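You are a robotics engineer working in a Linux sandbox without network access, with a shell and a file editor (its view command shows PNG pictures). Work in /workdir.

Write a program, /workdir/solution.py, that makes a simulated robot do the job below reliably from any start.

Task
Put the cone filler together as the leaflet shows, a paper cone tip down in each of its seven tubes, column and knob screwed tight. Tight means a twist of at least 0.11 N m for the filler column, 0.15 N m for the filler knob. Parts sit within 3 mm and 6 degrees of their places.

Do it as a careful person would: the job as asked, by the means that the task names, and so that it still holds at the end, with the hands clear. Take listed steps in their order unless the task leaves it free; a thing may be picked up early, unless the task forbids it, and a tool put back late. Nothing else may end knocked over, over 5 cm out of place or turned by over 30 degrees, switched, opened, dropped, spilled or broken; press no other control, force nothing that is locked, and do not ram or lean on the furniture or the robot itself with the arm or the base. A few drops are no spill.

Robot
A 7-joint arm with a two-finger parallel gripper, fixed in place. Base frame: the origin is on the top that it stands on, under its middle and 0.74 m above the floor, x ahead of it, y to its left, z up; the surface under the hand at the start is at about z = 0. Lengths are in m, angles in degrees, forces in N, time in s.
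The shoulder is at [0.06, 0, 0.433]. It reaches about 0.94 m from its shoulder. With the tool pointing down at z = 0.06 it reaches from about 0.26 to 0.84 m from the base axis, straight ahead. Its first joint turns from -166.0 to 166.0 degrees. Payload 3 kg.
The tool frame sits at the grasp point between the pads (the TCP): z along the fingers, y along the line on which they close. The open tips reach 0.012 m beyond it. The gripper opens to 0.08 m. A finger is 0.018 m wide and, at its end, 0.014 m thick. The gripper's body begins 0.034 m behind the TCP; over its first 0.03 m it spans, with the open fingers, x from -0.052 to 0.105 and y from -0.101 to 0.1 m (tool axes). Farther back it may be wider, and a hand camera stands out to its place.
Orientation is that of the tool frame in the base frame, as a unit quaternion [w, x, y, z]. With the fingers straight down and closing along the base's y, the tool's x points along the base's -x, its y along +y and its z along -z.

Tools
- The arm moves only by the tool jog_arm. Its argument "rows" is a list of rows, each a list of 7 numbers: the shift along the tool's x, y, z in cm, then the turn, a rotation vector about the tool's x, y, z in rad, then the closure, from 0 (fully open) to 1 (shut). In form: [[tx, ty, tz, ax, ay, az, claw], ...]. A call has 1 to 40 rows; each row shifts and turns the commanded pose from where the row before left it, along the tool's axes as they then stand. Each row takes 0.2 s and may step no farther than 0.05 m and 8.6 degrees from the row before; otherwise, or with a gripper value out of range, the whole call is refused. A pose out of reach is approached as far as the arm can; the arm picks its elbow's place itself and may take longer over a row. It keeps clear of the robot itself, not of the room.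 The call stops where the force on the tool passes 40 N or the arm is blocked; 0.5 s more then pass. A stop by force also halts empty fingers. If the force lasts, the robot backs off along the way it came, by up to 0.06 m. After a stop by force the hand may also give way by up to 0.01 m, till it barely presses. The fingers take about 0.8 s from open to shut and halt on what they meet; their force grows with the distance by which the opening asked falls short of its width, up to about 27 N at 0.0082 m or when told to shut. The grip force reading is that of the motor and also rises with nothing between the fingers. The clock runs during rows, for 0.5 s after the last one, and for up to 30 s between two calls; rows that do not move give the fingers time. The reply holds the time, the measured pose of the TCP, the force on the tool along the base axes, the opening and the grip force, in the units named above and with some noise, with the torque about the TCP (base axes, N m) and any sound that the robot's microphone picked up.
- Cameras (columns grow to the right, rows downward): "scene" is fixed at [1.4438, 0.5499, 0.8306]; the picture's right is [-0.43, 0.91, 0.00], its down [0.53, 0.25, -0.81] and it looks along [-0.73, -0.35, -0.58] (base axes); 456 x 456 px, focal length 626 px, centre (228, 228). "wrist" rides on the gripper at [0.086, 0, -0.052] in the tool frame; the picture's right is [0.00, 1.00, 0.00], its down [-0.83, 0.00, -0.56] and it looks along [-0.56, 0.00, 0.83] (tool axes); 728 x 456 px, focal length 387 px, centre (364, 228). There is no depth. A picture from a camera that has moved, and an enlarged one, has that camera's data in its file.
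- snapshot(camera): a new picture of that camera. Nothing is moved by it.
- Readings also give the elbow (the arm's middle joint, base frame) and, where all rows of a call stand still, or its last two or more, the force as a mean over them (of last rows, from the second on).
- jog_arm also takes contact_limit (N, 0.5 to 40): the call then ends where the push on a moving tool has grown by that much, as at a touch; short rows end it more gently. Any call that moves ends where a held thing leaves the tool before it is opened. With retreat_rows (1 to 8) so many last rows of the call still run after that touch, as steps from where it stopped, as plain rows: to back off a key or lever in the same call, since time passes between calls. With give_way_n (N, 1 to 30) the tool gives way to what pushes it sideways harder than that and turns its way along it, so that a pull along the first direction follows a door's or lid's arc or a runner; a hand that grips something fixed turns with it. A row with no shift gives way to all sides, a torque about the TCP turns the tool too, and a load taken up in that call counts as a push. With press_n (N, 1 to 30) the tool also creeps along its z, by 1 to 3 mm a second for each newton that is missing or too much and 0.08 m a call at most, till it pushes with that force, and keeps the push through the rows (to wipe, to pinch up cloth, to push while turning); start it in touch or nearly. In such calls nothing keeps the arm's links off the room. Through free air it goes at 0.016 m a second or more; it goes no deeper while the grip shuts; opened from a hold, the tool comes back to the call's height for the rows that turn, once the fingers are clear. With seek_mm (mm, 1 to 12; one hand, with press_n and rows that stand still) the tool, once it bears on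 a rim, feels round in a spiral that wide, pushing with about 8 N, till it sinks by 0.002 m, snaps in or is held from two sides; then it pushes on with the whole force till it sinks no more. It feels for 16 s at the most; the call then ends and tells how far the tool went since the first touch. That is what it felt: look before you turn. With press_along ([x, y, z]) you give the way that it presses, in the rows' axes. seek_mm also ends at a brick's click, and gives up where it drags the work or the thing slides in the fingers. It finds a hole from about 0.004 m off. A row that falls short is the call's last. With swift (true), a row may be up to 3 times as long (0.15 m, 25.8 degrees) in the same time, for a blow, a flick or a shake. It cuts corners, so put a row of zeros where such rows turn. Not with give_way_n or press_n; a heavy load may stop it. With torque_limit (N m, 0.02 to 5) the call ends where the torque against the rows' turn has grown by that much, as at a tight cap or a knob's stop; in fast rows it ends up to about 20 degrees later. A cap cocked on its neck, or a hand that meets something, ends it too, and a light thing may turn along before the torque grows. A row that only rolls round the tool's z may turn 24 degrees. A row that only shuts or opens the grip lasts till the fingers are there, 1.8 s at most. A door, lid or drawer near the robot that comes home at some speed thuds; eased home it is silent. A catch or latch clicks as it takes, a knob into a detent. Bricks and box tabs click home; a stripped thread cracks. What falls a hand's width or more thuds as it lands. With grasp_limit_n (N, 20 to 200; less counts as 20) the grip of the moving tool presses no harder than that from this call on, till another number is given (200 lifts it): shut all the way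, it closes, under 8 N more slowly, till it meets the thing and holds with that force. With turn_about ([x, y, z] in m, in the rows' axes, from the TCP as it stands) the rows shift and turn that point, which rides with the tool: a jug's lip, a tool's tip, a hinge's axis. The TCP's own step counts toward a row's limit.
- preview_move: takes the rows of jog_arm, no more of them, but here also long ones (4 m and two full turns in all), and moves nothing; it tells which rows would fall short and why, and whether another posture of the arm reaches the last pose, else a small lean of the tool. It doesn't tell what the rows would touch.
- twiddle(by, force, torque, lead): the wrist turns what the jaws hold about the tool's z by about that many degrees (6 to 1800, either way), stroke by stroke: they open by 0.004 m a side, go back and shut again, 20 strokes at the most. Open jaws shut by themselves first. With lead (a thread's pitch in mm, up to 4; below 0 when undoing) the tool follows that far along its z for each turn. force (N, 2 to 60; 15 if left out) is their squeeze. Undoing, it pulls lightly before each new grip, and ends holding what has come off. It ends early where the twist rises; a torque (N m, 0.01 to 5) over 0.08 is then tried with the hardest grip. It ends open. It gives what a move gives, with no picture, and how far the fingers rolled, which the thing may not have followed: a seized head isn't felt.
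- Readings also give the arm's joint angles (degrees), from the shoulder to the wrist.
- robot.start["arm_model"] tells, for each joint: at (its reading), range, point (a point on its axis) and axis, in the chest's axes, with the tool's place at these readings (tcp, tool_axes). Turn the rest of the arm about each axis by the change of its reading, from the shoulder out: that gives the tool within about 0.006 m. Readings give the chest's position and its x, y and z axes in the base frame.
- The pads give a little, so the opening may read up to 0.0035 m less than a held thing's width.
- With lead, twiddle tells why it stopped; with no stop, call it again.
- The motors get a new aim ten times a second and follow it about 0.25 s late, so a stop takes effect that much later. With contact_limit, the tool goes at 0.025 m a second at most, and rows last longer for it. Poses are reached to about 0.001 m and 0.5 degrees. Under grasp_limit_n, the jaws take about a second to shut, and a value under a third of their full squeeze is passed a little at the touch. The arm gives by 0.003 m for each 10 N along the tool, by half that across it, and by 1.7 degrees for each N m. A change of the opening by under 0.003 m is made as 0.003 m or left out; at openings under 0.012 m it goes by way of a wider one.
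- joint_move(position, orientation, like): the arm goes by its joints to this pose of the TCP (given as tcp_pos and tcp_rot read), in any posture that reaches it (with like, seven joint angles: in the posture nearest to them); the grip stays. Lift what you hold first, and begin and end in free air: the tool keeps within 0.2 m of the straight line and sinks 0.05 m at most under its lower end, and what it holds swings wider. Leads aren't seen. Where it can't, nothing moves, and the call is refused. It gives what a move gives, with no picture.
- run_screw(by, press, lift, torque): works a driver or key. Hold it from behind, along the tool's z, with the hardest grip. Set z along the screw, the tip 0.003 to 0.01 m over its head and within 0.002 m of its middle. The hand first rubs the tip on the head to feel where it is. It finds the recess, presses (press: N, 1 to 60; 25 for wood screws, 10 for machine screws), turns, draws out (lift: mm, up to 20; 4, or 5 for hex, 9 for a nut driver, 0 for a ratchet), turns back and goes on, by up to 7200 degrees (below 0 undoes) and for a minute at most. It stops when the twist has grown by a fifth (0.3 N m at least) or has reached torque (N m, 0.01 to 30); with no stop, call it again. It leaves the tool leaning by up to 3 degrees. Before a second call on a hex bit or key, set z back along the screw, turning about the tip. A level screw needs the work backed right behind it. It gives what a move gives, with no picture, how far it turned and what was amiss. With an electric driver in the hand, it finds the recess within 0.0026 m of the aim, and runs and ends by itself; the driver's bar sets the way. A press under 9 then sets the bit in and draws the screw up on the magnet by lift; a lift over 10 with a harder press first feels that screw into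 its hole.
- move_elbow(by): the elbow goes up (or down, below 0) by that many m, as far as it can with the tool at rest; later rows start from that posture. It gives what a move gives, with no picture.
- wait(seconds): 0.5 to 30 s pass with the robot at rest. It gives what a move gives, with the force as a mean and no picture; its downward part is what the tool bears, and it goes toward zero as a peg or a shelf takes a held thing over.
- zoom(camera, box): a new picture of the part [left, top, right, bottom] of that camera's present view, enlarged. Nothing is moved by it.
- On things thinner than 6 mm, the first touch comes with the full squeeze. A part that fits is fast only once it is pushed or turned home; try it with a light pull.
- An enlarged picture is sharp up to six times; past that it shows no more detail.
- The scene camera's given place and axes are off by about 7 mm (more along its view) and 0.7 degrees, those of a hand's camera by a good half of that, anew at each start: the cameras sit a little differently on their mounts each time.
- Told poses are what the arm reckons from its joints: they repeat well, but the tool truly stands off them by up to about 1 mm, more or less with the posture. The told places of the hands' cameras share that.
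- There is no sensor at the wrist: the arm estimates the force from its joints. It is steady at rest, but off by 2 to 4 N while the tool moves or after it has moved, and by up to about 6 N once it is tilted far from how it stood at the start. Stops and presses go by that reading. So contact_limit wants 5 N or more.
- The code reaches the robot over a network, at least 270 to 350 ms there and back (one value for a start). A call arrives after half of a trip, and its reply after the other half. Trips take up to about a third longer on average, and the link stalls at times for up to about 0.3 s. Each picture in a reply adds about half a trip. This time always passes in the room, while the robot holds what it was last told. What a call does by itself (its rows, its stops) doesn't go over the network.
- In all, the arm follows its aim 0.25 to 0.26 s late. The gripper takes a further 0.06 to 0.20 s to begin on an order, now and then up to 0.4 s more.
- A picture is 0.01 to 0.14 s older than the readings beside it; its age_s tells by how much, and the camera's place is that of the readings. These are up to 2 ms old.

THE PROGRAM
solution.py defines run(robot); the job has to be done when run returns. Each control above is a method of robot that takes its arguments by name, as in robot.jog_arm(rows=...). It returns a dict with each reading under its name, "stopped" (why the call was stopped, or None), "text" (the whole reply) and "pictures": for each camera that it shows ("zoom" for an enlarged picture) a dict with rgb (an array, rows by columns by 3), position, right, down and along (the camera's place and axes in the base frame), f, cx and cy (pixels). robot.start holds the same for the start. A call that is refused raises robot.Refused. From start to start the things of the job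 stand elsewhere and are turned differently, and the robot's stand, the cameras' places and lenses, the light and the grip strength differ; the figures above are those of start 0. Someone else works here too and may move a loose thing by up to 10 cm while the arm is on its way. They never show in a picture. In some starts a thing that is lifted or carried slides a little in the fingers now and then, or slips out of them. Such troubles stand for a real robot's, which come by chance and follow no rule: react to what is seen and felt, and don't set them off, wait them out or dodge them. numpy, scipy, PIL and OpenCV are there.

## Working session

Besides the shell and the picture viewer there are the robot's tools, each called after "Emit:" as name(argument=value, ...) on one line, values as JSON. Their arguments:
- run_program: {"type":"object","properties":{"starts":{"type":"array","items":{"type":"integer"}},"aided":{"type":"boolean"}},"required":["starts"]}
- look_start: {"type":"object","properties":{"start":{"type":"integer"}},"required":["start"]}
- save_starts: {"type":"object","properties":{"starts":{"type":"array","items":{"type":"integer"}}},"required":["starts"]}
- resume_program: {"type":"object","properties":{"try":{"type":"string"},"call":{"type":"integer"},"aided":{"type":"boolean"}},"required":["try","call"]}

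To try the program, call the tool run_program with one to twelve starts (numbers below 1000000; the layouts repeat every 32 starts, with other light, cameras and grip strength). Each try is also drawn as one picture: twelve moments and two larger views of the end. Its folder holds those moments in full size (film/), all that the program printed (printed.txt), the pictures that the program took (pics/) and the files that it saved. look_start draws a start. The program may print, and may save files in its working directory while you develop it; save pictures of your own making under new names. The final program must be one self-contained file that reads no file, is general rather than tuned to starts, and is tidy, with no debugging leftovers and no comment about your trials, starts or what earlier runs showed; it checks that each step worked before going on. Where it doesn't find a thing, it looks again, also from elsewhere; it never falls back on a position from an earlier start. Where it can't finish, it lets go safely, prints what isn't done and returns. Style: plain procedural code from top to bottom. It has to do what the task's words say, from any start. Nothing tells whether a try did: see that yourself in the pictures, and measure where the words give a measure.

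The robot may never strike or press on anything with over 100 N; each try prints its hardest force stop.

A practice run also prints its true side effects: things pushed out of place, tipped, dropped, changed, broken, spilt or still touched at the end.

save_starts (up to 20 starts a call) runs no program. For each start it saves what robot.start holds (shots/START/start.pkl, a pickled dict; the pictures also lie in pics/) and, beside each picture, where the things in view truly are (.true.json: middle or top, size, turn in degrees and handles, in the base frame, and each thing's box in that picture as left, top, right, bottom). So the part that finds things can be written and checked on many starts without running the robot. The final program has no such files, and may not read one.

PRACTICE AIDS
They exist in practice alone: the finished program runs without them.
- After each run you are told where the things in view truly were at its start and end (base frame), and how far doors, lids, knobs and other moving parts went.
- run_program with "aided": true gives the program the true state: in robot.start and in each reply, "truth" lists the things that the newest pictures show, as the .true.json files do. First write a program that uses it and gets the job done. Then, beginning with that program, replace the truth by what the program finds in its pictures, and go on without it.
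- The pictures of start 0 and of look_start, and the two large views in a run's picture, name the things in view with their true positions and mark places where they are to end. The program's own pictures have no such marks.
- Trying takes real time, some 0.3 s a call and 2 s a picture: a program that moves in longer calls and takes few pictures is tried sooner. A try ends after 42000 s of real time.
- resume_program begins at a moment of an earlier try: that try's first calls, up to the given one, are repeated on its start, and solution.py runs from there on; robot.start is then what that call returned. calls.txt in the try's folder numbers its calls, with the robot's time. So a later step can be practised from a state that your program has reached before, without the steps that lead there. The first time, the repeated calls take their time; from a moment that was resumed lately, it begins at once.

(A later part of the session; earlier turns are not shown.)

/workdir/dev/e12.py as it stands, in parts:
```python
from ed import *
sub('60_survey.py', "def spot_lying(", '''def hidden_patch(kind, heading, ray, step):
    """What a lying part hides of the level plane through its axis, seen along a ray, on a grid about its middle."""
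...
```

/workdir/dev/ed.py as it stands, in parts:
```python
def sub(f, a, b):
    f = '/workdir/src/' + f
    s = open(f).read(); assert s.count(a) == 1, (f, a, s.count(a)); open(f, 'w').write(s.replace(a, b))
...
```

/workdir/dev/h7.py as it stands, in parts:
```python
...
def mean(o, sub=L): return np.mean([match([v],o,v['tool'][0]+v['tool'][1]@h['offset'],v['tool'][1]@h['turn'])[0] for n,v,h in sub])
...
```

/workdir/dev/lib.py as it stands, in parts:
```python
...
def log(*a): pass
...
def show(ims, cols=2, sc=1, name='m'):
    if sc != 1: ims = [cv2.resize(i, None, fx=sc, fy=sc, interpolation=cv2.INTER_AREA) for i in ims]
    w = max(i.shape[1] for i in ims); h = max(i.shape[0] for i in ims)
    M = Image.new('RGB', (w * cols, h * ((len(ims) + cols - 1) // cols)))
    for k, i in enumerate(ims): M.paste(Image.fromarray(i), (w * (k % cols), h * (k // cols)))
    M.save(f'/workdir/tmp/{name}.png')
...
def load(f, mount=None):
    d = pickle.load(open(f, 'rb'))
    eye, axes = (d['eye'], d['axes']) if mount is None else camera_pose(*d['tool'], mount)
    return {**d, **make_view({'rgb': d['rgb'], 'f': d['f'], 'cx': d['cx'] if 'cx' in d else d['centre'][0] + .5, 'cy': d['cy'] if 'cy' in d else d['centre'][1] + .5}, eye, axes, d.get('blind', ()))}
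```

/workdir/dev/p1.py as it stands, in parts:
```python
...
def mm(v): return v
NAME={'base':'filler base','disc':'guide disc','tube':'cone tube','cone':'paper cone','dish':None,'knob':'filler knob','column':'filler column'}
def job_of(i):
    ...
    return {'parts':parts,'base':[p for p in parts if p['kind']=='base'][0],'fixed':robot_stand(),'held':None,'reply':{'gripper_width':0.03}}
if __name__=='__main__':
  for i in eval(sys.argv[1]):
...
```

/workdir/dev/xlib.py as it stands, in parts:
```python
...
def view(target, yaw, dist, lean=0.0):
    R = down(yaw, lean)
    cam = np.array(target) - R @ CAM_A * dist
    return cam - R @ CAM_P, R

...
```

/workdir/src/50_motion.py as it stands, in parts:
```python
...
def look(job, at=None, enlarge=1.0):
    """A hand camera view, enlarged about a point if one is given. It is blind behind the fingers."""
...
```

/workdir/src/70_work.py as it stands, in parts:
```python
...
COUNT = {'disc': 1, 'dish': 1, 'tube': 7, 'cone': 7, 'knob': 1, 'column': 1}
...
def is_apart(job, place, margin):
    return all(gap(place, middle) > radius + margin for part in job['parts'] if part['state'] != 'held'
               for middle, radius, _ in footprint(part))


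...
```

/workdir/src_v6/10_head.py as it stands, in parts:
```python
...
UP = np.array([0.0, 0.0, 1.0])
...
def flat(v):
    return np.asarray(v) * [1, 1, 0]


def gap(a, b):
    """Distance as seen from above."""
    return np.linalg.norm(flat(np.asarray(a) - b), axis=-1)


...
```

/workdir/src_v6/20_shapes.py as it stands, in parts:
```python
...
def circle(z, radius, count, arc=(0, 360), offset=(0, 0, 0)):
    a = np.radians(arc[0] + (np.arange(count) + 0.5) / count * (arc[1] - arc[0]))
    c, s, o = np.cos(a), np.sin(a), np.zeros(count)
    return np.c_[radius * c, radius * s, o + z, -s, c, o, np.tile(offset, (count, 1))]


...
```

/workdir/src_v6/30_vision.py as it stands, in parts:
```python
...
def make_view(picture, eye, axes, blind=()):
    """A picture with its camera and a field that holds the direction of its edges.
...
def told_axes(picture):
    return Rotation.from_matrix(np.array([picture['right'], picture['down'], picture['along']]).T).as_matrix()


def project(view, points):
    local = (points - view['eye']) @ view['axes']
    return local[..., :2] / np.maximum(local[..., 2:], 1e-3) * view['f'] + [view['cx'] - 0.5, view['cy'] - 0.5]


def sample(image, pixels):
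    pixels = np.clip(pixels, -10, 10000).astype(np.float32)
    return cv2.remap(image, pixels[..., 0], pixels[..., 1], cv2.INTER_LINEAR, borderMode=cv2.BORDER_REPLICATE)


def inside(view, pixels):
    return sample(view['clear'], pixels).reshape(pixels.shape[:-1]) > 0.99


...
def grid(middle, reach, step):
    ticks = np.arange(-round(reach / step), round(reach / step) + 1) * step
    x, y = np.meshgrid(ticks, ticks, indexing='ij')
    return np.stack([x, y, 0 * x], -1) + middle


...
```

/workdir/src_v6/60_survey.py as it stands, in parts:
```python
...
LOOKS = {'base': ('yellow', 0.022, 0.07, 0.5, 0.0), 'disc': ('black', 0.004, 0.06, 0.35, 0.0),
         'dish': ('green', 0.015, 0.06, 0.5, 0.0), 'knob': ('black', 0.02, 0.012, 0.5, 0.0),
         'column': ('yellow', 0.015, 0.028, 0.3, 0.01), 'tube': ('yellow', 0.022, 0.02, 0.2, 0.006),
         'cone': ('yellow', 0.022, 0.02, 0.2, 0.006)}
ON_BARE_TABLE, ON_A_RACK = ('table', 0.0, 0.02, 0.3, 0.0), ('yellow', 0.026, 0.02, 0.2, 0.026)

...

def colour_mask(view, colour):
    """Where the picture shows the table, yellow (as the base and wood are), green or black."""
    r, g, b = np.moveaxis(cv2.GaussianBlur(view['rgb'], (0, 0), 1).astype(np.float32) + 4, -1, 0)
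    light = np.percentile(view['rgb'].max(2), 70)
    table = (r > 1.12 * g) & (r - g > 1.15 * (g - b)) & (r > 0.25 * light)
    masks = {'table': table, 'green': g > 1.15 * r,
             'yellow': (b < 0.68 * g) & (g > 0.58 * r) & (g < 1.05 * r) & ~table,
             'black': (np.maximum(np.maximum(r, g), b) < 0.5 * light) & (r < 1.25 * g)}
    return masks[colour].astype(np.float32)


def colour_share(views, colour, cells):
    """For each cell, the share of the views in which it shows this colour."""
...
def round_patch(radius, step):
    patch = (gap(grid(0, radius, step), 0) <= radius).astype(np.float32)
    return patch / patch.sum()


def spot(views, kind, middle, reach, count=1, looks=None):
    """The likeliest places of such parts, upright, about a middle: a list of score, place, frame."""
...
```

View /workdir/tmp/m.png

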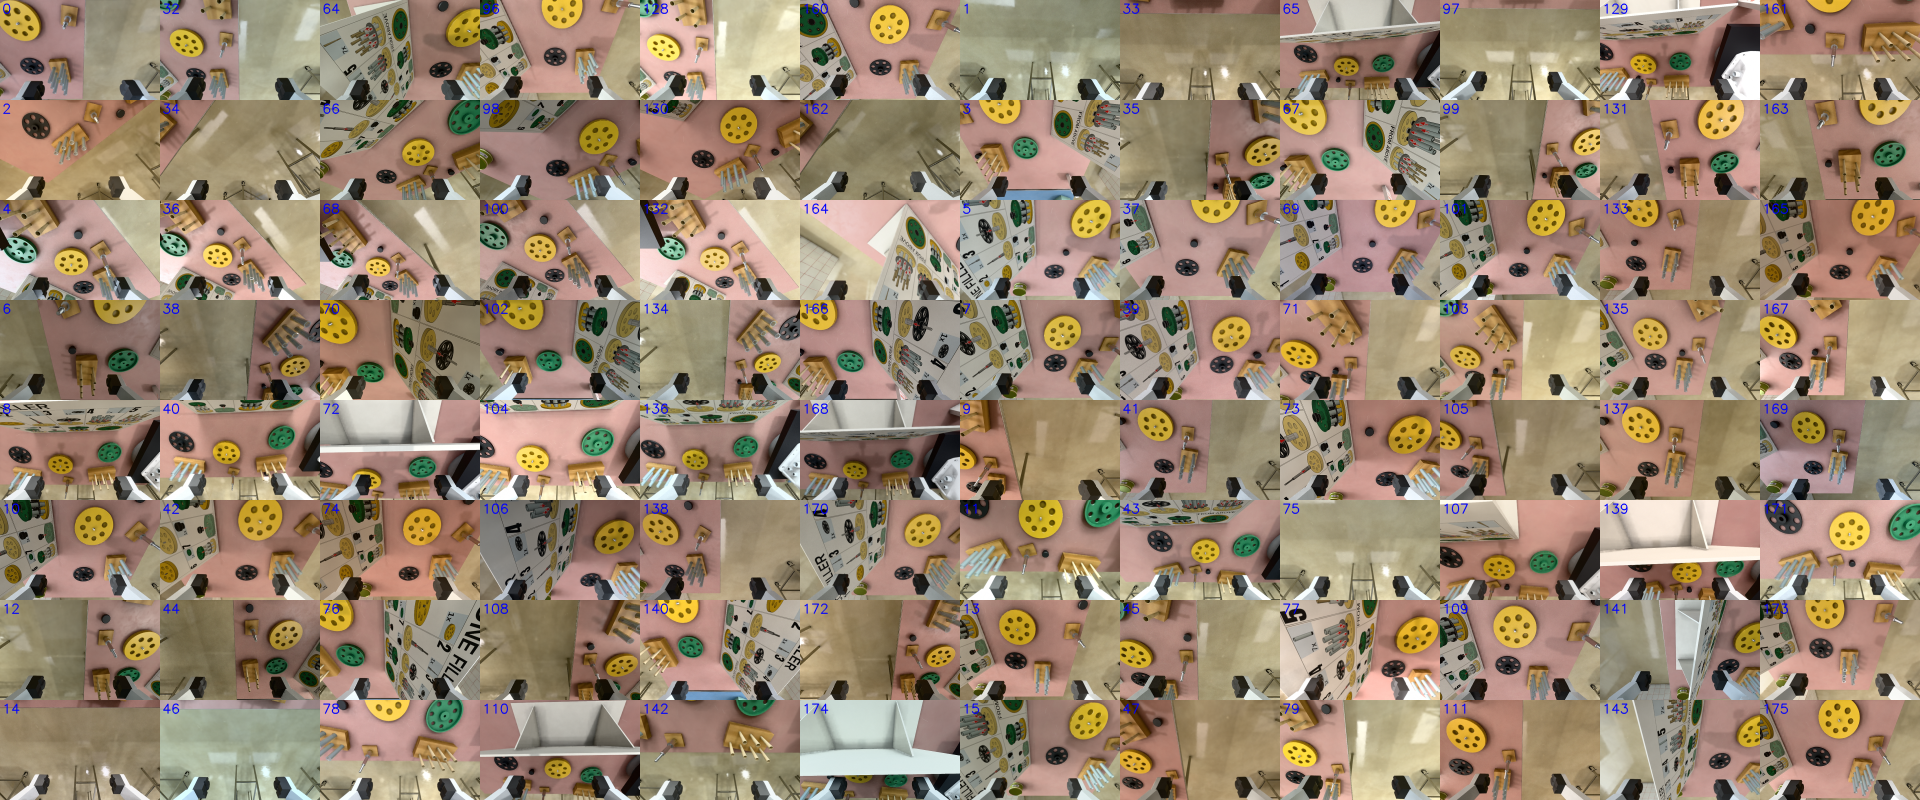

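View /workdir/tmp/m2.png

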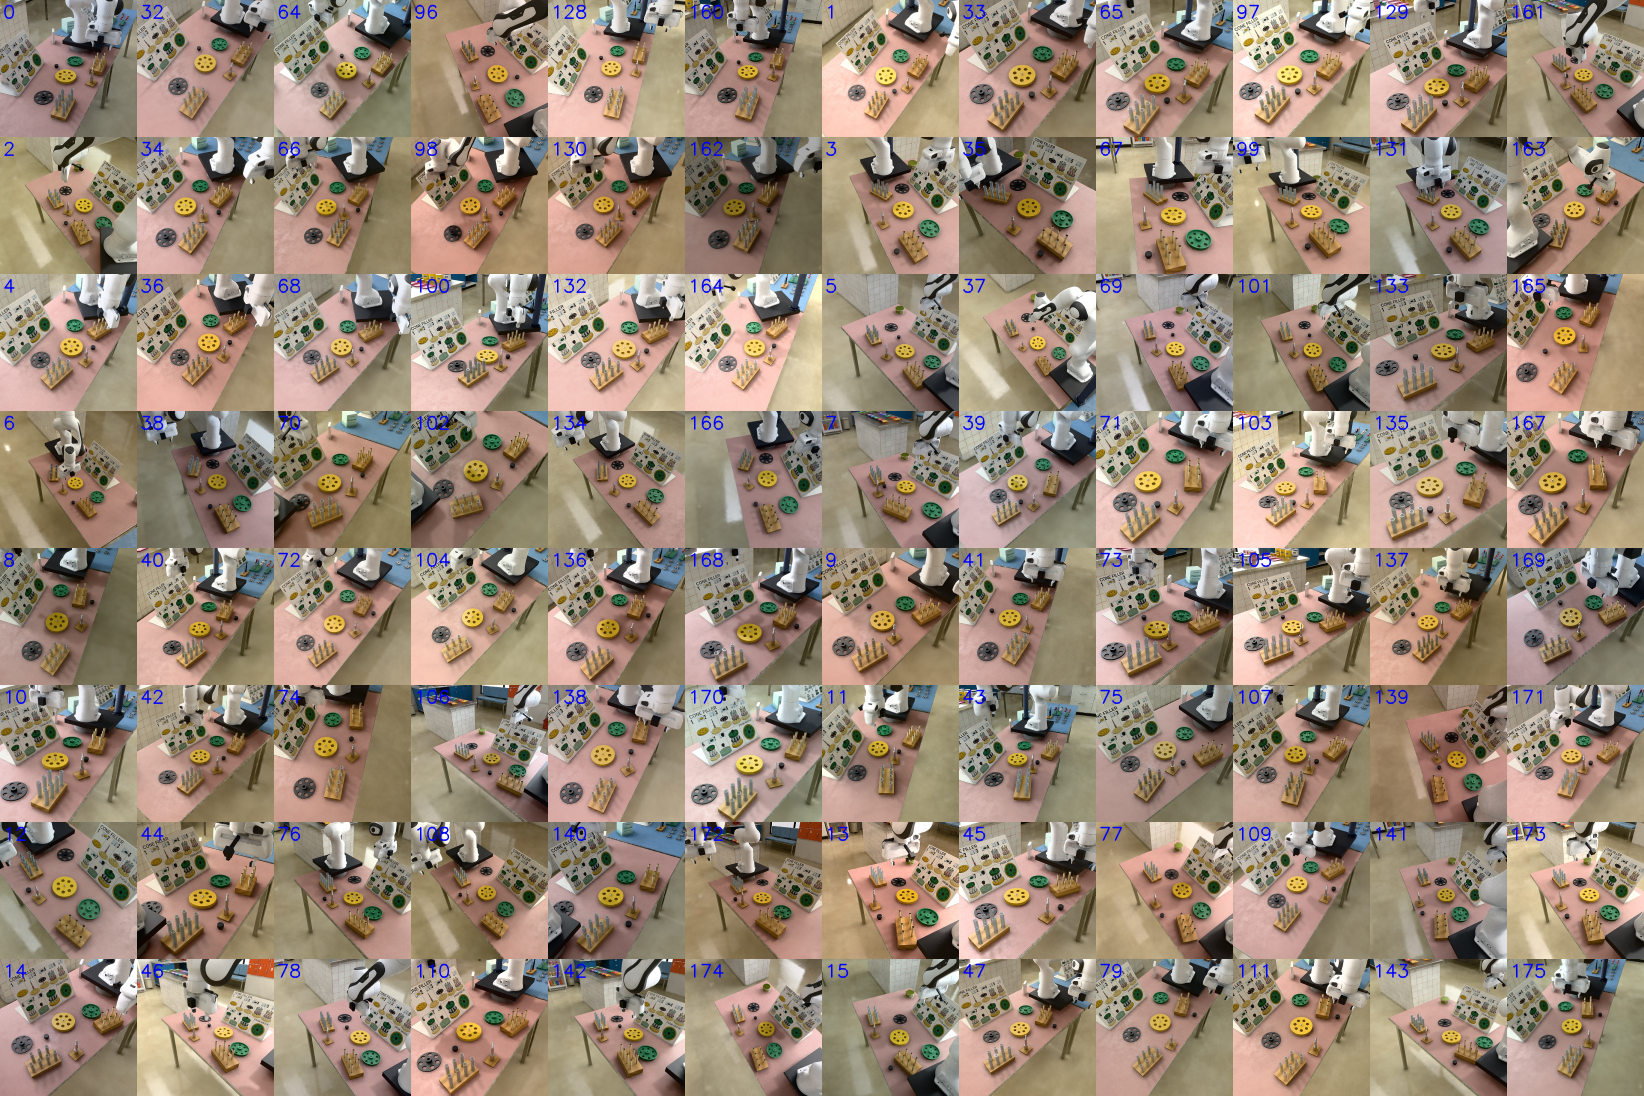

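```bash
cd /workdir/dev; cat > c3.py <<'E'
from lib import *
import os
ss=sorted(int(s) for s in os.listdir('/workdir/shots'))
def chroma(rgb):
    c=np.log(cv2.GaussianBlur(rgb,(0,0),1).astype(np.float32)+4)
    return np.dstack([c[...,0]-c[...,1],c[...,2]-c[...,1],c[...,1]])
out=[]
for s in ss:
    d=pickle.load(open(f'/workdir/shots/{s}/start.pkl','rb'))
    th=json.load(open(f'/workdir/shots/{s}/pics/000_scene.true.json'))['things']
    g=lambda n:[np.array(t['centre']) for t in th if t['name']==n]
    for cam in ('scene','wrist'):
        p=d['pictures'][cam]; v=make_view(p,np.array(p['position']),told_axes(p)); ch=chroma(p['rgb'])
        def med(pts,least=0.6):
            px=project(v,pts[None]); ok=inside(v,px)[0]
            if cam=='wrist': ok&=px[0,:,1]<330
            return np.median(sample(ch,px)[0][ok],0) if ok.mean()>least else None
        if not g('filler base'): continue
        b=flat(g('filler base')[0])
        r={'s':s,'cam':cam}
        r['table']=med(b+np.vstack([circle(0,x,40)[:,:3] for x in (0.1,0.11,0.12)]),0.4)
        r['base']=med(b+np.vstack([circle(0.022,x,40)[:,:3] for x in (0.02,0.062)]),0.4)
        for n,k in (('cone tube','wt'),('paper cone','wc')):
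            if g(n): r[k]=med(np.vstack([flat(c)+circle(0.026,0.016,20)[:,:3] for c in g(n)]))
        dn=[t['name'] for t in th if 'dish' in t['name']]
        if dn: r['dish']=med(flat(g(dn[0])[0])+circle(0.01,0.026,30)[:,:3])
        if g('guide disc'): r['disc']=med(flat(g('guide disc')[0])+circle(0.004,0.026,30)[:,:3])
        out.append(r)
pickle.dump(out,open('/workdir/tmp/cols.pkl','wb'))
im=np.full((900,1800,3),255,np.uint8)
col={'table':(255,0,200),'base':(220,180,0),'wt':(140,80,0),'wc':(255,100,0),'dish':(0,160,0),'disc':(0,0,0)}
for r in out:
    for k,c in col.items():
        if r.get(k) is None: continue
        for j,o in enumerate((np.zeros(3),r['table'])):
            if o is None: continue
            u,v_=(r[k]-o)[:2]
            cv2.circle(im,(int(550+j*1000+u*450),int(200-v_*450)),3 if r['cam']=='wrist' else 2,c,-1 if r['cam']=='wrist' else 1)
for j in (0,1):
    for t in np.arange(-1.4,0.7,0.2):
        cv2.line(im,(int(550+j*1000+t*450),0),(int(550+j*1000+t*450),900),(220,220,220) if abs(t)>0.01 else (0,0,0)) if -1.21<t else None
        cv2.line(im,(0,int(200-t*450)),(1800,int(200-t*450)),(220,220,220) if abs(t)>0.01 else (0,0,0))
show([im],1,0.8)
for k in col:
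    a=np.array([r[k] for r in out if r.get(k) is not None]); print(k,len(a),np.percentile(a,[0,3,50,97,100],axis=0).T.round(2).tolist())
E
python3 c3.py
```

```text
table 178 [[-0.07, 0.18, 0.25, 0.33, 0.37], [-0.21, -0.15, -0.08, -0.01, 0.02], [4.36, 4.58, 4.89, 5.23, 5.5]]
base 176 [[0.06, 0.12, 0.19, 0.26, 0.28], [-1.98, -1.72, -1.08, -0.55, -0.44], [4.64, 4.85, 5.19, 5.4, 5.5]]
wt 122 [[-0.01, 0.05, 0.2, 0.3, 0.33], [-0.81, -0.58, -0.34, -0.12, -0.06], [4.48, 4.55, 4.83, 5.13, 5.23]]
wc 112 [[0.17, 0.2, 0.27, 0.36, 0.39], [-0.87, -0.79, -0.57, -0.35, -0.34], [4.4, 4.54, 4.74, 5.02, 5.11]]
dish 6 [[-0.82, -0.82, -0.79, -0.34, -0.27], [-0.46, -0.45, -0.37, -0.11, -0.08], [4.57, 4.58, 4.72, 5.3, 5.36]]
disc 132 [[-0.27, -0.13, -0.01, 0.12, 0.3], [-0.33, -0.18, -0.0, 0.18, 0.24], [2.87, 3.1, 4.13, 4.81, 5.49]]
```

View /workdir/tmp/m.png

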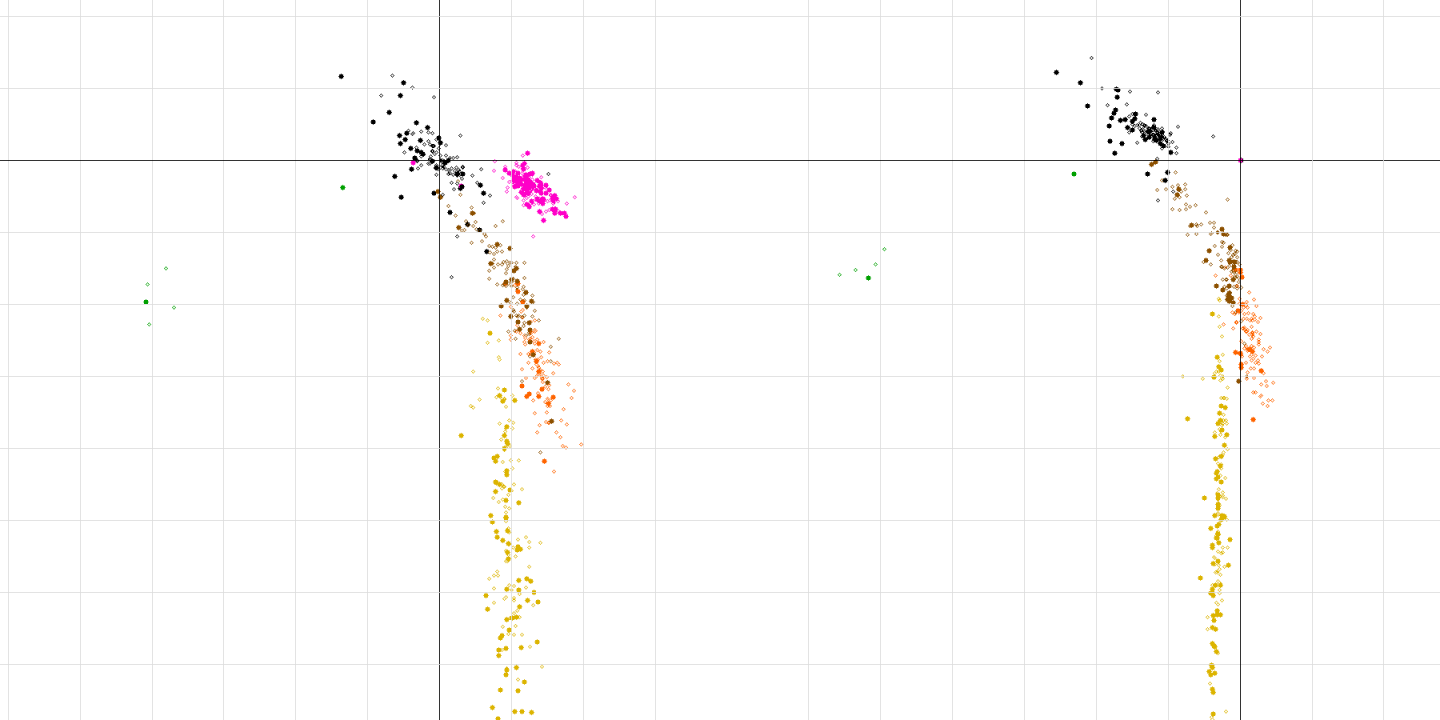

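```bash
cd /workdir; cp -r src src_v7; cd dev; cat > c4.py <<'E'
from lib import *
import os,re
def chroma(rgb):
    c=np.log(cv2.GaussianBlur(rgb,(0,0),1).astype(np.float32)+4)
    return c
def ref(rgb):
    small=cv2.resize(rgb,None,fx=0.25,fy=0.25,interpolation=cv2.INTER_AREA).reshape(-1,3).astype(np.float32)+4
    ratios=small/small[:,1:2]
    pink=np.where((ratios[:,0]<1.7)&(small[:,0]>0.4*np.percentile(small[:,0],70)),ratios[:,0]*ratios[:,2],0)
    return np.log(np.median(ratios[pink>np.percentile(pink,90)-0.05],0))[[0,2]]
ss=sorted(int(s) for s in os.listdir('/workdir/shots'))
err=[]
for r in pickle.load(open('/workdir/tmp/cols.pkl','rb')):
    if r['table'] is None: continue
    p=pickle.load(open(f"/workdir/shots/{r['s']}/start.pkl",'rb'))['pictures'][r['cam']]
    e=ref(p['rgb'])-r['table'][:2]; err.append(e)
    if abs(e).max()>0.06: print(r['s'],r['cam'],ref(p['rgb']).round(2),r['table'].round(2))
print(np.percentile(err,[0,5,50,95,100],axis=0).round(3))
seen={}
for d in sorted(glob.glob('/workdir/runs/*_start*')):
    fs=sorted(glob.glob(d+'/*look.pkl'))
    if len(fs)>16 and os.path.exists(d+'/mark_survey.pkl'): seen[int(d.split('start')[1])]=fs
for s,fs in sorted(seen.items()):
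    a=np.array([ref(pickle.load(open(f,'rb'))['rgb']) for f in fs[:16]])
    print(s,fs[0].split('/')[-2],'u',a[:,0].round(2)[[0,1,2,3]],a[:,0].min().round(2),a[:,0].max().round(2),'v',a[:,1].round(2)[[0,1,2,3]],a[:,1].min().round(2),a[:,1].max().round(2))
E
python3 c4.py
```

```text
70 scene [ 0.26 -0.15] [ 0.26 -0.21  4.83]
139 wrist [ 0.32 -0.07] [ 0.06 -0.07  5.5 ]
174 wrist [ 0.18 -0.03] [-0.07 -0.01  5.46]
[[-0.043 -0.023]
 [-0.026 -0.003]
 [-0.004  0.007]
 [ 0.025  0.026]
 [ 0.257  0.061]]
0 034_start0 u [0.23 0.23 0.23 0.23] 0.2 0.25 v [-0.01 -0.01 -0.01 -0.01] -0.02 0.0
1 041_start1 u [0.16 0.17 0.16 0.17] 0.15 0.18 v [-0.02 -0.02 -0.02 -0.02] -0.03 -0.01
2 047_start2 u [0.32 0.32 0.32 0.33] 0.3 0.33 v [-0.18 -0.18 -0.18 -0.19] -0.19 -0.16
3 049_start3 u [0.24 0.24 0.25 0.24] 0.23 0.26 v [-0.05 -0.05 -0.05 -0.06] -0.07 -0.05
4 034_start4 u [0.2 0.2 0.2 0.2] 0.18 0.22 v [-0.04 -0.04 -0.04 -0.04] -0.06 -0.03
5 048_start5 u [0.19 0.19 0.19 0.19] 0.17 0.21 v [-0.02 -0.02 -0.02 -0.02] -0.03 -0.01
6 038_start6 u [0.25 0.24 0.24 0.24] 0.23 0.27 v [-0.08 -0.08 -0.08 -0.07] -0.09 -0.07
7 047_start7 u [0.21 0.22 0.21 0.22] 0.2 0.23 v [-0.05 -0.06 -0.05 -0.06] -0.07 -0.05
8 038_start8 u [0.27 0.28 0.27 0.29] 0.26 0.3 v [-0.1  -0.11 -0.1  -0.11] -0.13 -0.09
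9 041_start9 u [0.31 0.31 0.31 0.32] 0.29 0.32 v [-0.13 -0.14 -0.13 -0.14] -0.15 -0.13
10 041_start10 u [0.24 0.26 0.24 0.25] 0.22 0.27 v [-0.05 -0.06 -0.05 -0.06] -0.07 -0.04
11 049_start11 u [0.21 0.21 0.21 0.22] 0.19 0.23 v [-0.07 -0.08 -0.07 -0.08] -0.09 -0.06
12 048_start12 u [0.24 0.23 0.24 0.24] 0.23 0.26 v [-0.08 -0.07 -0.08 -0.07] -0.09 -0.07
13 042_start13 u [0.28 0.28 0.28 0.28] 0.25 0.29 v [-0.09 -0.1  -0.09 -0.1 ] -0.11 -0.08
14 042_start14 u [0.28 0.28 0.28 0.29] 0.26 0.29 v [-0.06 -0.06 -0.05 -0.06] -0.07 -0.04
15 042_start15 u [0.21 0.22 0.21 0.22] 0.2 0.24 v [-0.08 -0.08 -0.08 -0.08] -0.09 -0.07
32 042_start32 u [0.17 0.17 0.17 0.17] 0.16 0.18 v [-0.01 -0.02 -0.02 -0.02] -0.03 -0.01
33 044_start33 u [0.27 0.28 0.27 0.29] 0.26 0.29 v [-0.09 -0.09 -0.08 -0.1 ] -0.11 -0.08
34 049_start34 u [0.26 0.27 0.26 0.28] 0.25 0.28 v [-0.08 -0.08 -0.08 -0.09] -0.09 -0.07
35 043_start35 u [0.27 0.29 0.28 0.29] 0.25 0.3 v [-0.08 -0.09 -0.09 -0.09] -0.11 -0.06
36 042_start36 u [0.24 0.25 0.24 0.25] 0.23 0.27 v [-0.07 -0.08 -0.08 -0.08] -0.09 -0.07
37 043_start37 u [0.2  0.2  0.2  0.21] 0.19 0.22 v [-0.04 -0.04 -0.04 -0.04] -0.05 -0.04
38 044_start38 u [0.28 0.28 0.29 0.29] 0.26 0.3 v [-0.05 -0.06 -0.07 -0.07] -0.08 -0.05
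39 043_start39 u [0.25 0.25 0.25 0.26] 0.23 0.27 v [-0.02 -0.03 -0.03 -0.03] -0.04 -0.02
40 043_start40 u [0.25 0.26 0.25 0.27] 0.24 0.28 v [-0.09 -0.1  -0.09 -0.1 ] -0.11 -0.09
41 044_start41 u [0.23 0.24 0.23 0.24] 0.21 0.25 v [-0.04 -0.04 -0.04 -0.04] -0.05 -0.03
43 050_start43 u [0.22 0.22 0.22 0.23] 0.2 0.24 v [-0.05 -0.06 -0.06 -0.06] -0.07 -0.05
44 043_start44 u [0.28 0.28 0.29 0.28] 0.26 0.3 v [-0.12 -0.12 -0.12 -0.12] -0.14 -0.11
45 044_start45 u [0.24 0.24 0.24 0.25] 0.22 0.25 v [-0.08 -0.09 -0.08 -0.09] -0.09 -0.07
46 050_start46 u [0.1  0.11 0.1  0.11] 0.1 0.12 v [0.02 0.02 0.02 0.02] 0.01 0.02
47 043_start47 u [0.32 0.32 0.32 0.32] 0.3 0.34 v [-0.13 -0.13 -0.13 -0.13] -0.15 -0.12
64 045_start64 u [0.23 0.23 0.23 0.23] 0.21 0.25 v [-0.1 -0.1 -0.1 -0.1] -0.11 -0.09
65 045_start65 u [0.25 0.27 0.25 0.27] 0.25 0.28 v [-0.07 -0.09 -0.08 -0.09] -0.1 -0.07
66 045_start66 u [0.23 0.23 0.23 0.25] 0.22 0.26 v [-0.1  -0.1  -0.09 -0.1 ] -0.11 -0.09
67 050_start67 u [0.21 0.2  0.21 0.2 ] 0.2 0.23 v [-0.04 -0.04 -0.04 -0.04] -0.05 -0.04
68 045_start68 u [0.24 0.24 0.24 0.24] 0.23 0.26 v [-0.05 -0.05 -0.05 -0.05] -0.06 -0.04
71 050_start71 u [0.26 0.27 0.26 0.27] 0.24 0.28 v [-0.08 -0.09 -0.08 -0.09] -0.1 -0.07
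```

```bash
cd /workdir/dev; cat ed.py; cat > e.py <<'E'
from ed import *
sub('60_survey.py','''def colour_mask(view, colour):
    """Where the picture shows the table, yellow (as the base and wood are), green or black."""
    r, g, b = np.moveaxis(cv2.GaussianBlur(view['rgb'], (0, 0), 1).astype(np.float32) + 4, -1, 0)
    light = np.percentile(view['rgb'].max(2), 70)
''','''def without_cast(rgb):
    """A picture with its colour cast taken out, as judged by the table: the pinkest large thing in it."""
    smooth = cv2.GaussianBlur(rgb, (0, 0), 1).astype(np.float32) + 4
    some = smooth[::4, ::4].reshape(-1, 3)
    tints = some / some[:, 1:2]
    pink = tints[:, 0] * tints[:, 2] * (tints[:, 0] < 1.7) * (some[:, 0] > 0.4 * np.percentile(some[:, 0], 70))
    return smooth * TABLE_TINT / np.median(tints[pink > np.percentile(pink, 90) - 0.05], 0)


def colour_mask(view, colour):
    """Where the picture shows the table, yellow (as the base and wood are), green or black."""
    r, g, b = np.moveaxis(without_cast(view['rgb']), -1, 0)
    light = np.percentile(np.maximum(r, g), 70)
''')
sub('60_survey.py','''ON_BARE_TABLE, ON_A_RACK =''','''TABLE_TINT = np.float32([1.27, 1.0, 0.93])
ON_BARE_TABLE, ON_A_RACK =''')
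sub('60_survey.py','(b < 0.68 * g)','(b < 0.7 * g)')
E
python3 e.py; cat > c1.py <<'E'
from lib import *
ims=[]
for run,idx in eval(sys.argv[1]):
  fs=sorted(glob.glob(f'/workdir/runs/{run}/*look.pkl'))
  for i in idx:
    v=load(fs[i])
    m=np.dstack([colour_mask(v,'table'),np.maximum(colour_mask(v,'yellow'),0.5*colour_mask(v,'green')),colour_mask(v,'black')])
    ims+= [v['rgb'],(m*255).astype(np.uint8)]
show(ims,6,0.4)
E
python3 c1.py "[('050_start46',(0,2,14)),('047_start2',(0,2,12)),('043_start47',(0,2,12)),('041_start1',(0,2,12)),('042_start32',(0,2,12))]"
```

```text
def sub(f, a, b):
    f = '/workdir/src/' + f
    s = open(f).read(); assert s.count(a) == 1, (f, a, s.count(a)); open(f, 'w').write(s.replace(a, b))
def cut(f, a, b, new):
    """replace from the text a up to (not including) the text b"""
    f = '/workdir/src/' + f
    s = open(f).read(); i = s.index(a); j = s.index(b, i + 1) if b else len(s)
    open(f, 'w').write(s[:i] + new + s[j:])
```

View /workdir/tmp/m.png

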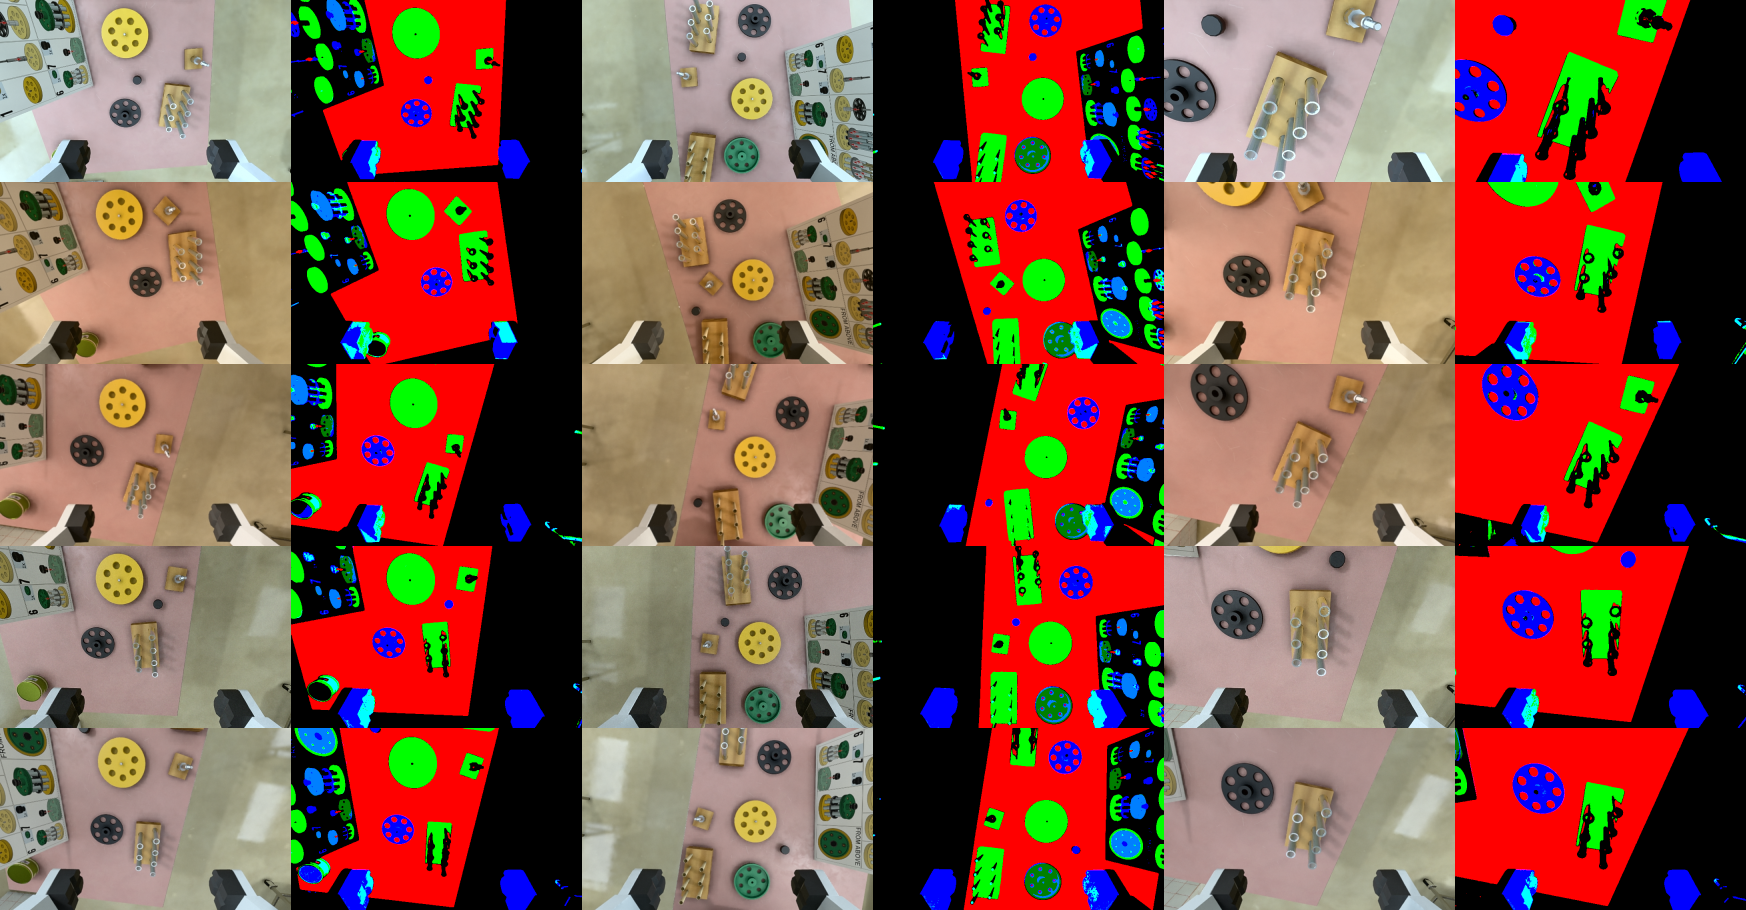

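```bash
cd /workdir/dev; nproc; cat > c5.py <<'E'
from lib import *
import os
from multiprocessing import Pool
NAMES={'tube':'cone tube','cone':'paper cone','disc':'guide disc','column':'filler column','knob':'filler knob'}
def one(d):
    cv2.setNumThreads(1)
    s=int(d.split('start')[1]); fs=sorted(glob.glob(d+'/*look.pkl'))
    job=pickle.load(open(d+'/mark_survey.pkl','rb'))[0]
    vs=[load(f,job['mount']) for f in fs[:4]]
    out=f'{s:3d} '
    for kind in COUNT:
        P=np.array([p['place'] for p in job['parts'] if p['kind']==kind])
        if not len(P): out+=f'| {kind} none '; continue
        colour,h,rad,least,foot=LOOKS[kind]
        def shares(vs):
            sh=[]
            for p in P:
                cells=grid(flat(p),0.08,0.004)
                sh.append(cv2.filter2D(colour_share(vs,colour,cells+UP*h),-1,round_patch(rad,0.004))[20,20])
            return min(sh)
        found=spot(vs,kind,job['base']['place'],0.5,COUNT[kind]+(10 if kind=='cone' else 3))
        others=[p for p in job['parts'] if list(COUNT).index(p['kind'] if p['kind']!='base' else 'disc')<list(COUNT).index(kind) or p['kind']=='base']
        found=[e for e in found if is_apart({'parts':others},e[1],0.02)]
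        good=[e[0] for e in found if gap(P,e[1]).min()<0.005]; bad=[e[0] for e in found if gap(P,e[1]).min()>=0.005]
        out+=f'| {kind} {shares(vs):.2f} {len(good)} {min(good,default=0):.2f}/{max(bad,default=0):.2f} '
        if kind in ('tube','cone'):
            cl=[load(f,job['mount']) for f in (fs[12:14] if kind=='tube' else fs[14:16])]
            found=spot(cl,kind,P.mean(0),0.2,COUNT[kind]+(10 if kind=='cone' else 3))
            found=[e for e in found if is_apart({'parts':others},e[1],0.02)]
            good=[e[0] for e in found if gap(P,e[1]).min()<0.005]; bad=[e[0] for e in found if gap(P,e[1]).min()>=0.005]
            out+=f'[{shares(cl):.2f} {len(good)}/{len(P)} {min(good,default=0):.2f}/{max(bad,default=0):.2f}] '
    return out
if __name__=='__main__':
    seen={}
    for d in sorted(glob.glob('/workdir/runs/*_start*')):
        if len(glob.glob(d+'/*look.pkl'))>=16 and os.path.exists(d+'/mark_survey.pkl') and int(os.path.basename(d)[:3])>=int(sys.argv[1]): seen[int(d.split('start')[1])]=d
    with Pool(4) as p:
        for o in p.imap(one,[seen[k] for k in sorted(seen)]): print(o)
E
time python3 c5.py 0
```

```text
2
  0 | disc 0.78 1 0.96/0.24 | dish 0.96 1 0.85/0.26 | tube 0.28 6 0.37/0.37 [0.71 7/7 0.72/0.28] | cone 0.83 6 0.53/0.45 [0.87 7/7 0.70/0.31] | knob 0.71 1 0.91/0.00 | column 0.73 1 0.50/0.30 
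  1 | disc 0.79 1 0.92/0.16 | dish 0.95 1 0.85/0.27 | tube 0.38 7 0.57/0.00 [0.45 7/7 0.70/0.24] | cone 0.95 7 0.36/0.35 [0.92 7/7 0.76/0.24] | knob 1.00 1 0.87/0.00 | column 0.74 1 0.48/0.00 
  2 | disc 0.75 1 0.95/0.16 | dish 0.94 1 0.85/0.19 | tube 0.61 7 0.61/0.00 [0.57 7/7 0.72/0.31] | cone 0.92 6 0.35/0.45 [0.90 7/7 0.72/0.34] | knob 0.99 1 0.87/0.00 | column 0.76 1 0.50/0.00 
  3 | disc 0.75 1 0.94/0.23 | dish 0.94 1 0.84/0.21 | tube 0.46 7 0.35/0.33 [0.53 7/7 0.79/0.32] | cone 0.95 7 0.34/0.45 [0.87 7/7 0.77/0.00] | knob 0.99 1 0.89/0.00 | column 0.75 1 0.53/0.00 
  4 | disc 0.80 1 0.92/0.25 | dish 0.95 1 0.80/0.29 | tube 0.37 7 0.53/0.00 [0.52 7/7 0.69/0.20] | cone 0.70 6 0.33/0.64 [0.83 7/7 0.66/0.16] | knob 0.99 1 0.87/0.00 | column 0.73 1 0.43/0.00 
  5 | disc 0.78 1 0.91/0.20 | dish 0.95 1 0.86/0.29 | tube 0.25 3 0.63/0.62 [0.55 6/6 0.72/0.76] | cone 0.77 7 0.52/0.40 [0.86 7/7 0.67/0.27] | knob 1.00 1 0.91/0.00 | column 0.70 1 0.47/0.35 
  6 | disc 0.73 1 0.93/0.21 | dish 0.94 1 0.85/0.23 | tube 0.79 7 0.64/0.00 [0.72 7/7 0.70/0.27] | cone 0.92 6 0.35/0.46 [0.94 6/6 0.78/0.49] | knob 0.99 1 0.90/0.41 | column 0.75 1 0.47/0.29 
  7 | disc 0.79 1 0.95/0.17 | dish 0.95 1 0.86/0.29 | tube 0.39 6 0.66/0.29 [0.52 7/7 0.68/0.33] | cone 0.89 7 0.66/0.40 [0.93 7/7 0.76/0.15] | knob 1.00 1 0.89/0.00 | column 0.78 1 0.54/0.00 
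  8 | disc 0.75 1 0.85/0.21 | dish 0.95 1 0.84/0.19 | tube 0.42 6 0.58/0.36 [0.74 7/7 0.67/0.30] | cone 0.90 5 0.45/0.34 [0.88 7/7 0.75/0.26] | knob 0.99 1 0.89/0.00 | column 0.76 1 0.46/0.00 
  9 | disc 0.74 1 0.88/0.20 | dish 0.94 1 0.87/0.17 | tube 0.38 7 0.60/0.35 [0.52 7/7 0.68/0.26] | cone 0.85 5 0.36/0.45 [0.90 7/7 0.77/0.28] | knob 1.00 1 0.92/0.00 | column 0.77 1 0.45/0.29 
 10 | disc 0.79 1 0.83/0.18 | dish 0.95 1 0.85/0.27 | tube 0.29 7 0.36/0.00 [0.44 7/7 0.71/0.32] | cone 0.56 4 0.45/0.33 [0.90 7/7 0.75/0.00] | knob 0.99 1 0.87/0.00 | column 0.79 1 0.42/0.00 
 11 | disc 0.77 1 0.95/0.22 | dish 0.97 1 0.79/0.24 | tube 0.28 7 0.47/0.31 [0.44 7/7 0.63/0.29] | cone 0.82 6 0.57/0.37 [0.84 7/7 0.72/0.00] | knob 0.99 1 0.89/0.43 | column 0.75 1 0.50/0.00 
 12 | disc 0.78 1 0.95/0.22 | dish 0.94 1 0.89/0.21 | tube 0.40 6 0.35/0.44 [0.58 7/7 0.73/0.45] | cone 0.91 7 0.33/0.60 [0.94 7/7 0.80/0.33] | knob 1.00 1 0.89/0.44 | column 0.77 1 0.54/0.28 
 13 | disc 0.74 1 0.95/0.21 | dish 0.95 1 0.82/0.18 | tube 0.26 4 0.57/0.40 [0.46 6/6 0.61/0.58] | cone 0.68 5 0.45/0.51 [0.90 7/7 0.68/0.23] | knob 0.98 1 0.89/0.00 | column 0.82 1 0.51/0.28 
 14 | disc 0.76 1 0.84/0.16 | dish 0.94 1 0.82/0.16 | tube 0.40 6 0.51/0.35 [0.38 7/7 0.63/0.30] | cone 0.89 6 0.52/0.44 [0.85 7/7 0.73/0.23] | knob 1.00 1 0.90/0.36 | column 0.78 1 0.43/0.27 
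 15 | disc 0.79 1 0.95/0.22 | dish 0.97 1 0.78/0.29 | tube 0.25 4 0.54/0.35 [0.49 7/7 0.62/0.31] | cone 0.87 6 0.50/0.41 [0.87 7/7 0.64/0.23] | knob 0.99 1 0.88/0.00 | column 0.73 1 0.45/0.31 
 32 | disc 0.80 1 0.97/0.23 | dish 0.95 1 0.88/0.20 | tube 0.34 5 0.35/0.34 [0.55 7/7 0.69/0.19] | cone 0.88 7 0.70/0.44 [0.88 7/7 0.77/0.39] | knob 1.00 1 0.91/0.00 | column 0.72 1 0.48/0.26 
 33 | disc 0.76 1 0.84/0.18 | dish 0.95 1 0.80/0.20 | tube 0.32 7 0.49/0.34 [0.38 7/7 0.58/0.25] | cone 0.89 7 0.44/0.33 [0.87 7/7 0.73/0.29] | knob 1.00 1 0.85/0.00 | column 0.77 1 0.46/0.28 
 34 | disc 0.78 1 0.90/0.19 | dish 0.94 1 0.87/0.19 | tube 0.58 7 0.48/0.32 [0.53 7/7 0.67/0.32] | cone 0.91 6 0.34/0.43 [0.90 7/7 0.76/0.41] | knob 1.00 1 0.89/0.37 | column 0.78 1 0.48/0.30 
 35 | disc 0.72 1 0.91/0.23 | dish 0.96 1 0.77/0.23 | tube 0.38 7 0.50/0.33 [0.63 7/7 0.78/0.37] | cone 0.82 7 0.33/0.43 [0.80 7/7 0.73/0.23] | knob 0.99 1 0.85/0.00 | column 0.79 1 0.44/0.00 
 36 | disc 0.78 1 0.96/0.26 | dish 0.95 1 0.84/0.29 | tube 0.33 7 0.39/0.00 [0.46 7/7 0.67/0.40] | cone 0.75 7 0.55/0.40 [0.91 7/7 0.68/0.22] | knob 1.00 1 0.90/0.45 | column 0.72 1 0.50/0.00 
 37 | disc 0.79 1 0.95/0.22 | dish 0.94 1 0.86/0.27 | tube 0.48 7 0.37/0.00 [0.72 7/7 0.78/0.31] | cone 0.88 4 0.64/0.38 [0.90 7/7 0.78/0.00] | knob 1.00 1 0.92/0.00 | column 0.73 1 0.62/0.27 
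 38 | disc 0.75 1 0.92/0.23 | dish 0.95 1 0.83/0.33 | tube 0.49 7 0.59/0.38 [0.61 7/7 0.62/0.00] | cone 0.83 7 0.32/0.49 [0.85 7/7 0.75/0.00] | knob 0.99 1 0.90/0.41 | column 0.76 1 0.45/0.30 
 39 | disc 0.77 1 0.90/0.16 | dish 0.96 1 0.74/0.25 | tube 0.42 7 0.38/0.34 [0.51 7/7 0.68/0.34] | cone 0.85 7 0.50/0.48 [0.88 7/7 0.69/0.00] | knob 1.00 1 0.86/0.39 | column 0.74 1 0.49/0.29 
 40 | disc 0.77 1 0.89/0.21 | dish 0.96 1 0.66/0.25 | tube 0.40 7 0.51/0.00 [0.39 7/7 0.58/0.35] | cone 0.81 6 0.29/0.40 [0.89 7/7 0.69/0.20] | knob 0.99 1 0.88/0.00 | column 0.75 1 0.49/0.35 
 41 | disc 0.77 1 0.95/0.21 | dish 0.94 1 0.86/0.23 | tube 0.59 7 0.56/0.34 [0.57 7/7 0.66/0.28] | cone 0.84 4 0.65/0.42 [0.91 7/7 0.71/0.23] | knob 1.00 1 0.90/0.40 | column 0.75 1 0.46/0.28 
 43 | disc 0.80 1 0.94/0.19 | dish 0.95 1 0.82/0.29 | tube 0.27 7 0.48/0.36 [0.51 7/7 0.69/0.33] | cone 0.88 7 0.44/0.42 [0.88 7/7 0.73/0.24] | knob 1.00 1 0.88/0.45 | column 0.73 1 0.48/0.00 
 44 | disc 0.76 1 0.82/0.19 | dish 0.95 1 0.82/0.14 | tube 0.39 5 0.55/0.31 [0.55 7/7 0.69/0.30] | cone 0.83 7 0.32/0.36 [0.91 7/7 0.76/0.00] | knob 0.99 1 0.87/0.39 | column 0.78 1 0.46/0.23 
 45 | disc 0.77 1 0.94/0.17 | dish 0.94 1 0.84/0.17 | tube 0.29 5 0.32/0.27 [0.52 7/7 0.60/0.19] | cone 0.78 5 0.65/0.49 [0.91 7/7 0.70/0.18] | knob 0.99 1 0.87/0.00 | column 0.79 1 0.48/0.00 
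 46 | disc 0.80 1 0.94/0.20 | dish 0.94 1 0.87/0.25 | tube none | cone 0.86 5 0.72/0.38 [0.00 0/7 0.00/0.00] | knob 1.00 1 0.91/0.00 | column 0.76 1 0.53/0.31 
 47 | disc 0.76 1 0.96/0.26 | dish 0.95 1 0.83/0.23 | tube 0.41 3 0.48/0.33 [0.61 7/7 0.68/0.34] | cone 0.94 7 0.56/0.41 [0.89 7/7 0.64/0.00] | knob 0.97 1 0.90/0.00 | column 0.73 1 0.49/0.30 
 64 | disc 0.78 1 0.95/0.24 | dish 0.95 1 0.84/0.23 | tube 0.28 5 0.32/0.38 [0.46 7/7 0.68/0.21] | cone 0.85 7 0.59/0.46 [0.85 7/7 0.71/0.41] | knob 0.73 1 0.91/0.46 | column 0.77 1 0.43/0.30 
 65 | disc 0.78 1 0.87/0.16 | dish 0.95 1 0.82/0.23 | tube 0.34 7 0.54/0.32 [0.41 7/7 0.64/0.28] | cone 0.90 6 0.64/0.29 [0.89 7/7 0.77/0.34] | knob 1.00 1 0.87/0.00 | column 0.75 1 0.44/0.00 
 66 | disc 0.78 1 0.85/0.18 | dish 0.94 1 0.78/0.22 | tube 0.57 7 0.41/0.00 [0.61 7/7 0.73/0.33] | cone 0.96 6 0.39/0.39 [0.93 7/7 0.82/0.32] | knob 0.98 1 0.87/0.00 | column 0.77 1 0.46/0.00 
 67 | disc 0.78 1 0.96/0.23 | dish 0.94 1 0.86/0.20 | tube 0.53 6 0.37/0.37 [0.53 7/7 0.82/0.30] | cone 0.94 7 0.36/0.50 [0.90 7/7 0.75/0.24] | knob 0.99 1 0.92/0.00 | column 0.73 1 0.59/0.28 
 68 | disc 0.78 1 0.96/0.26 | dish 0.94 1 0.85/0.31 | tube 0.34 7 0.58/0.32 [0.49 7/7 0.71/0.37] | cone 0.76 7 0.51/0.46 [0.90 7/7 0.68/0.19] | knob 1.00 1 0.89/0.47 | column 0.71 1 0.44/0.00 
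 71 | disc 0.78 1 0.96/0.16 | dish 0.95 1 0.86/0.30 | tube 0.35 6 0.64/0.36 [0.50 7/7 0.74/0.35] | cone 0.84 7 0.67/0.33 [0.90 7/7 0.72/0.00] | knob 1.00 1 0.89/0.00 | column 0.74 1 0.54/0.00 
real	2m16.174s
user	4m13.931s
sys	0m13.395s
```

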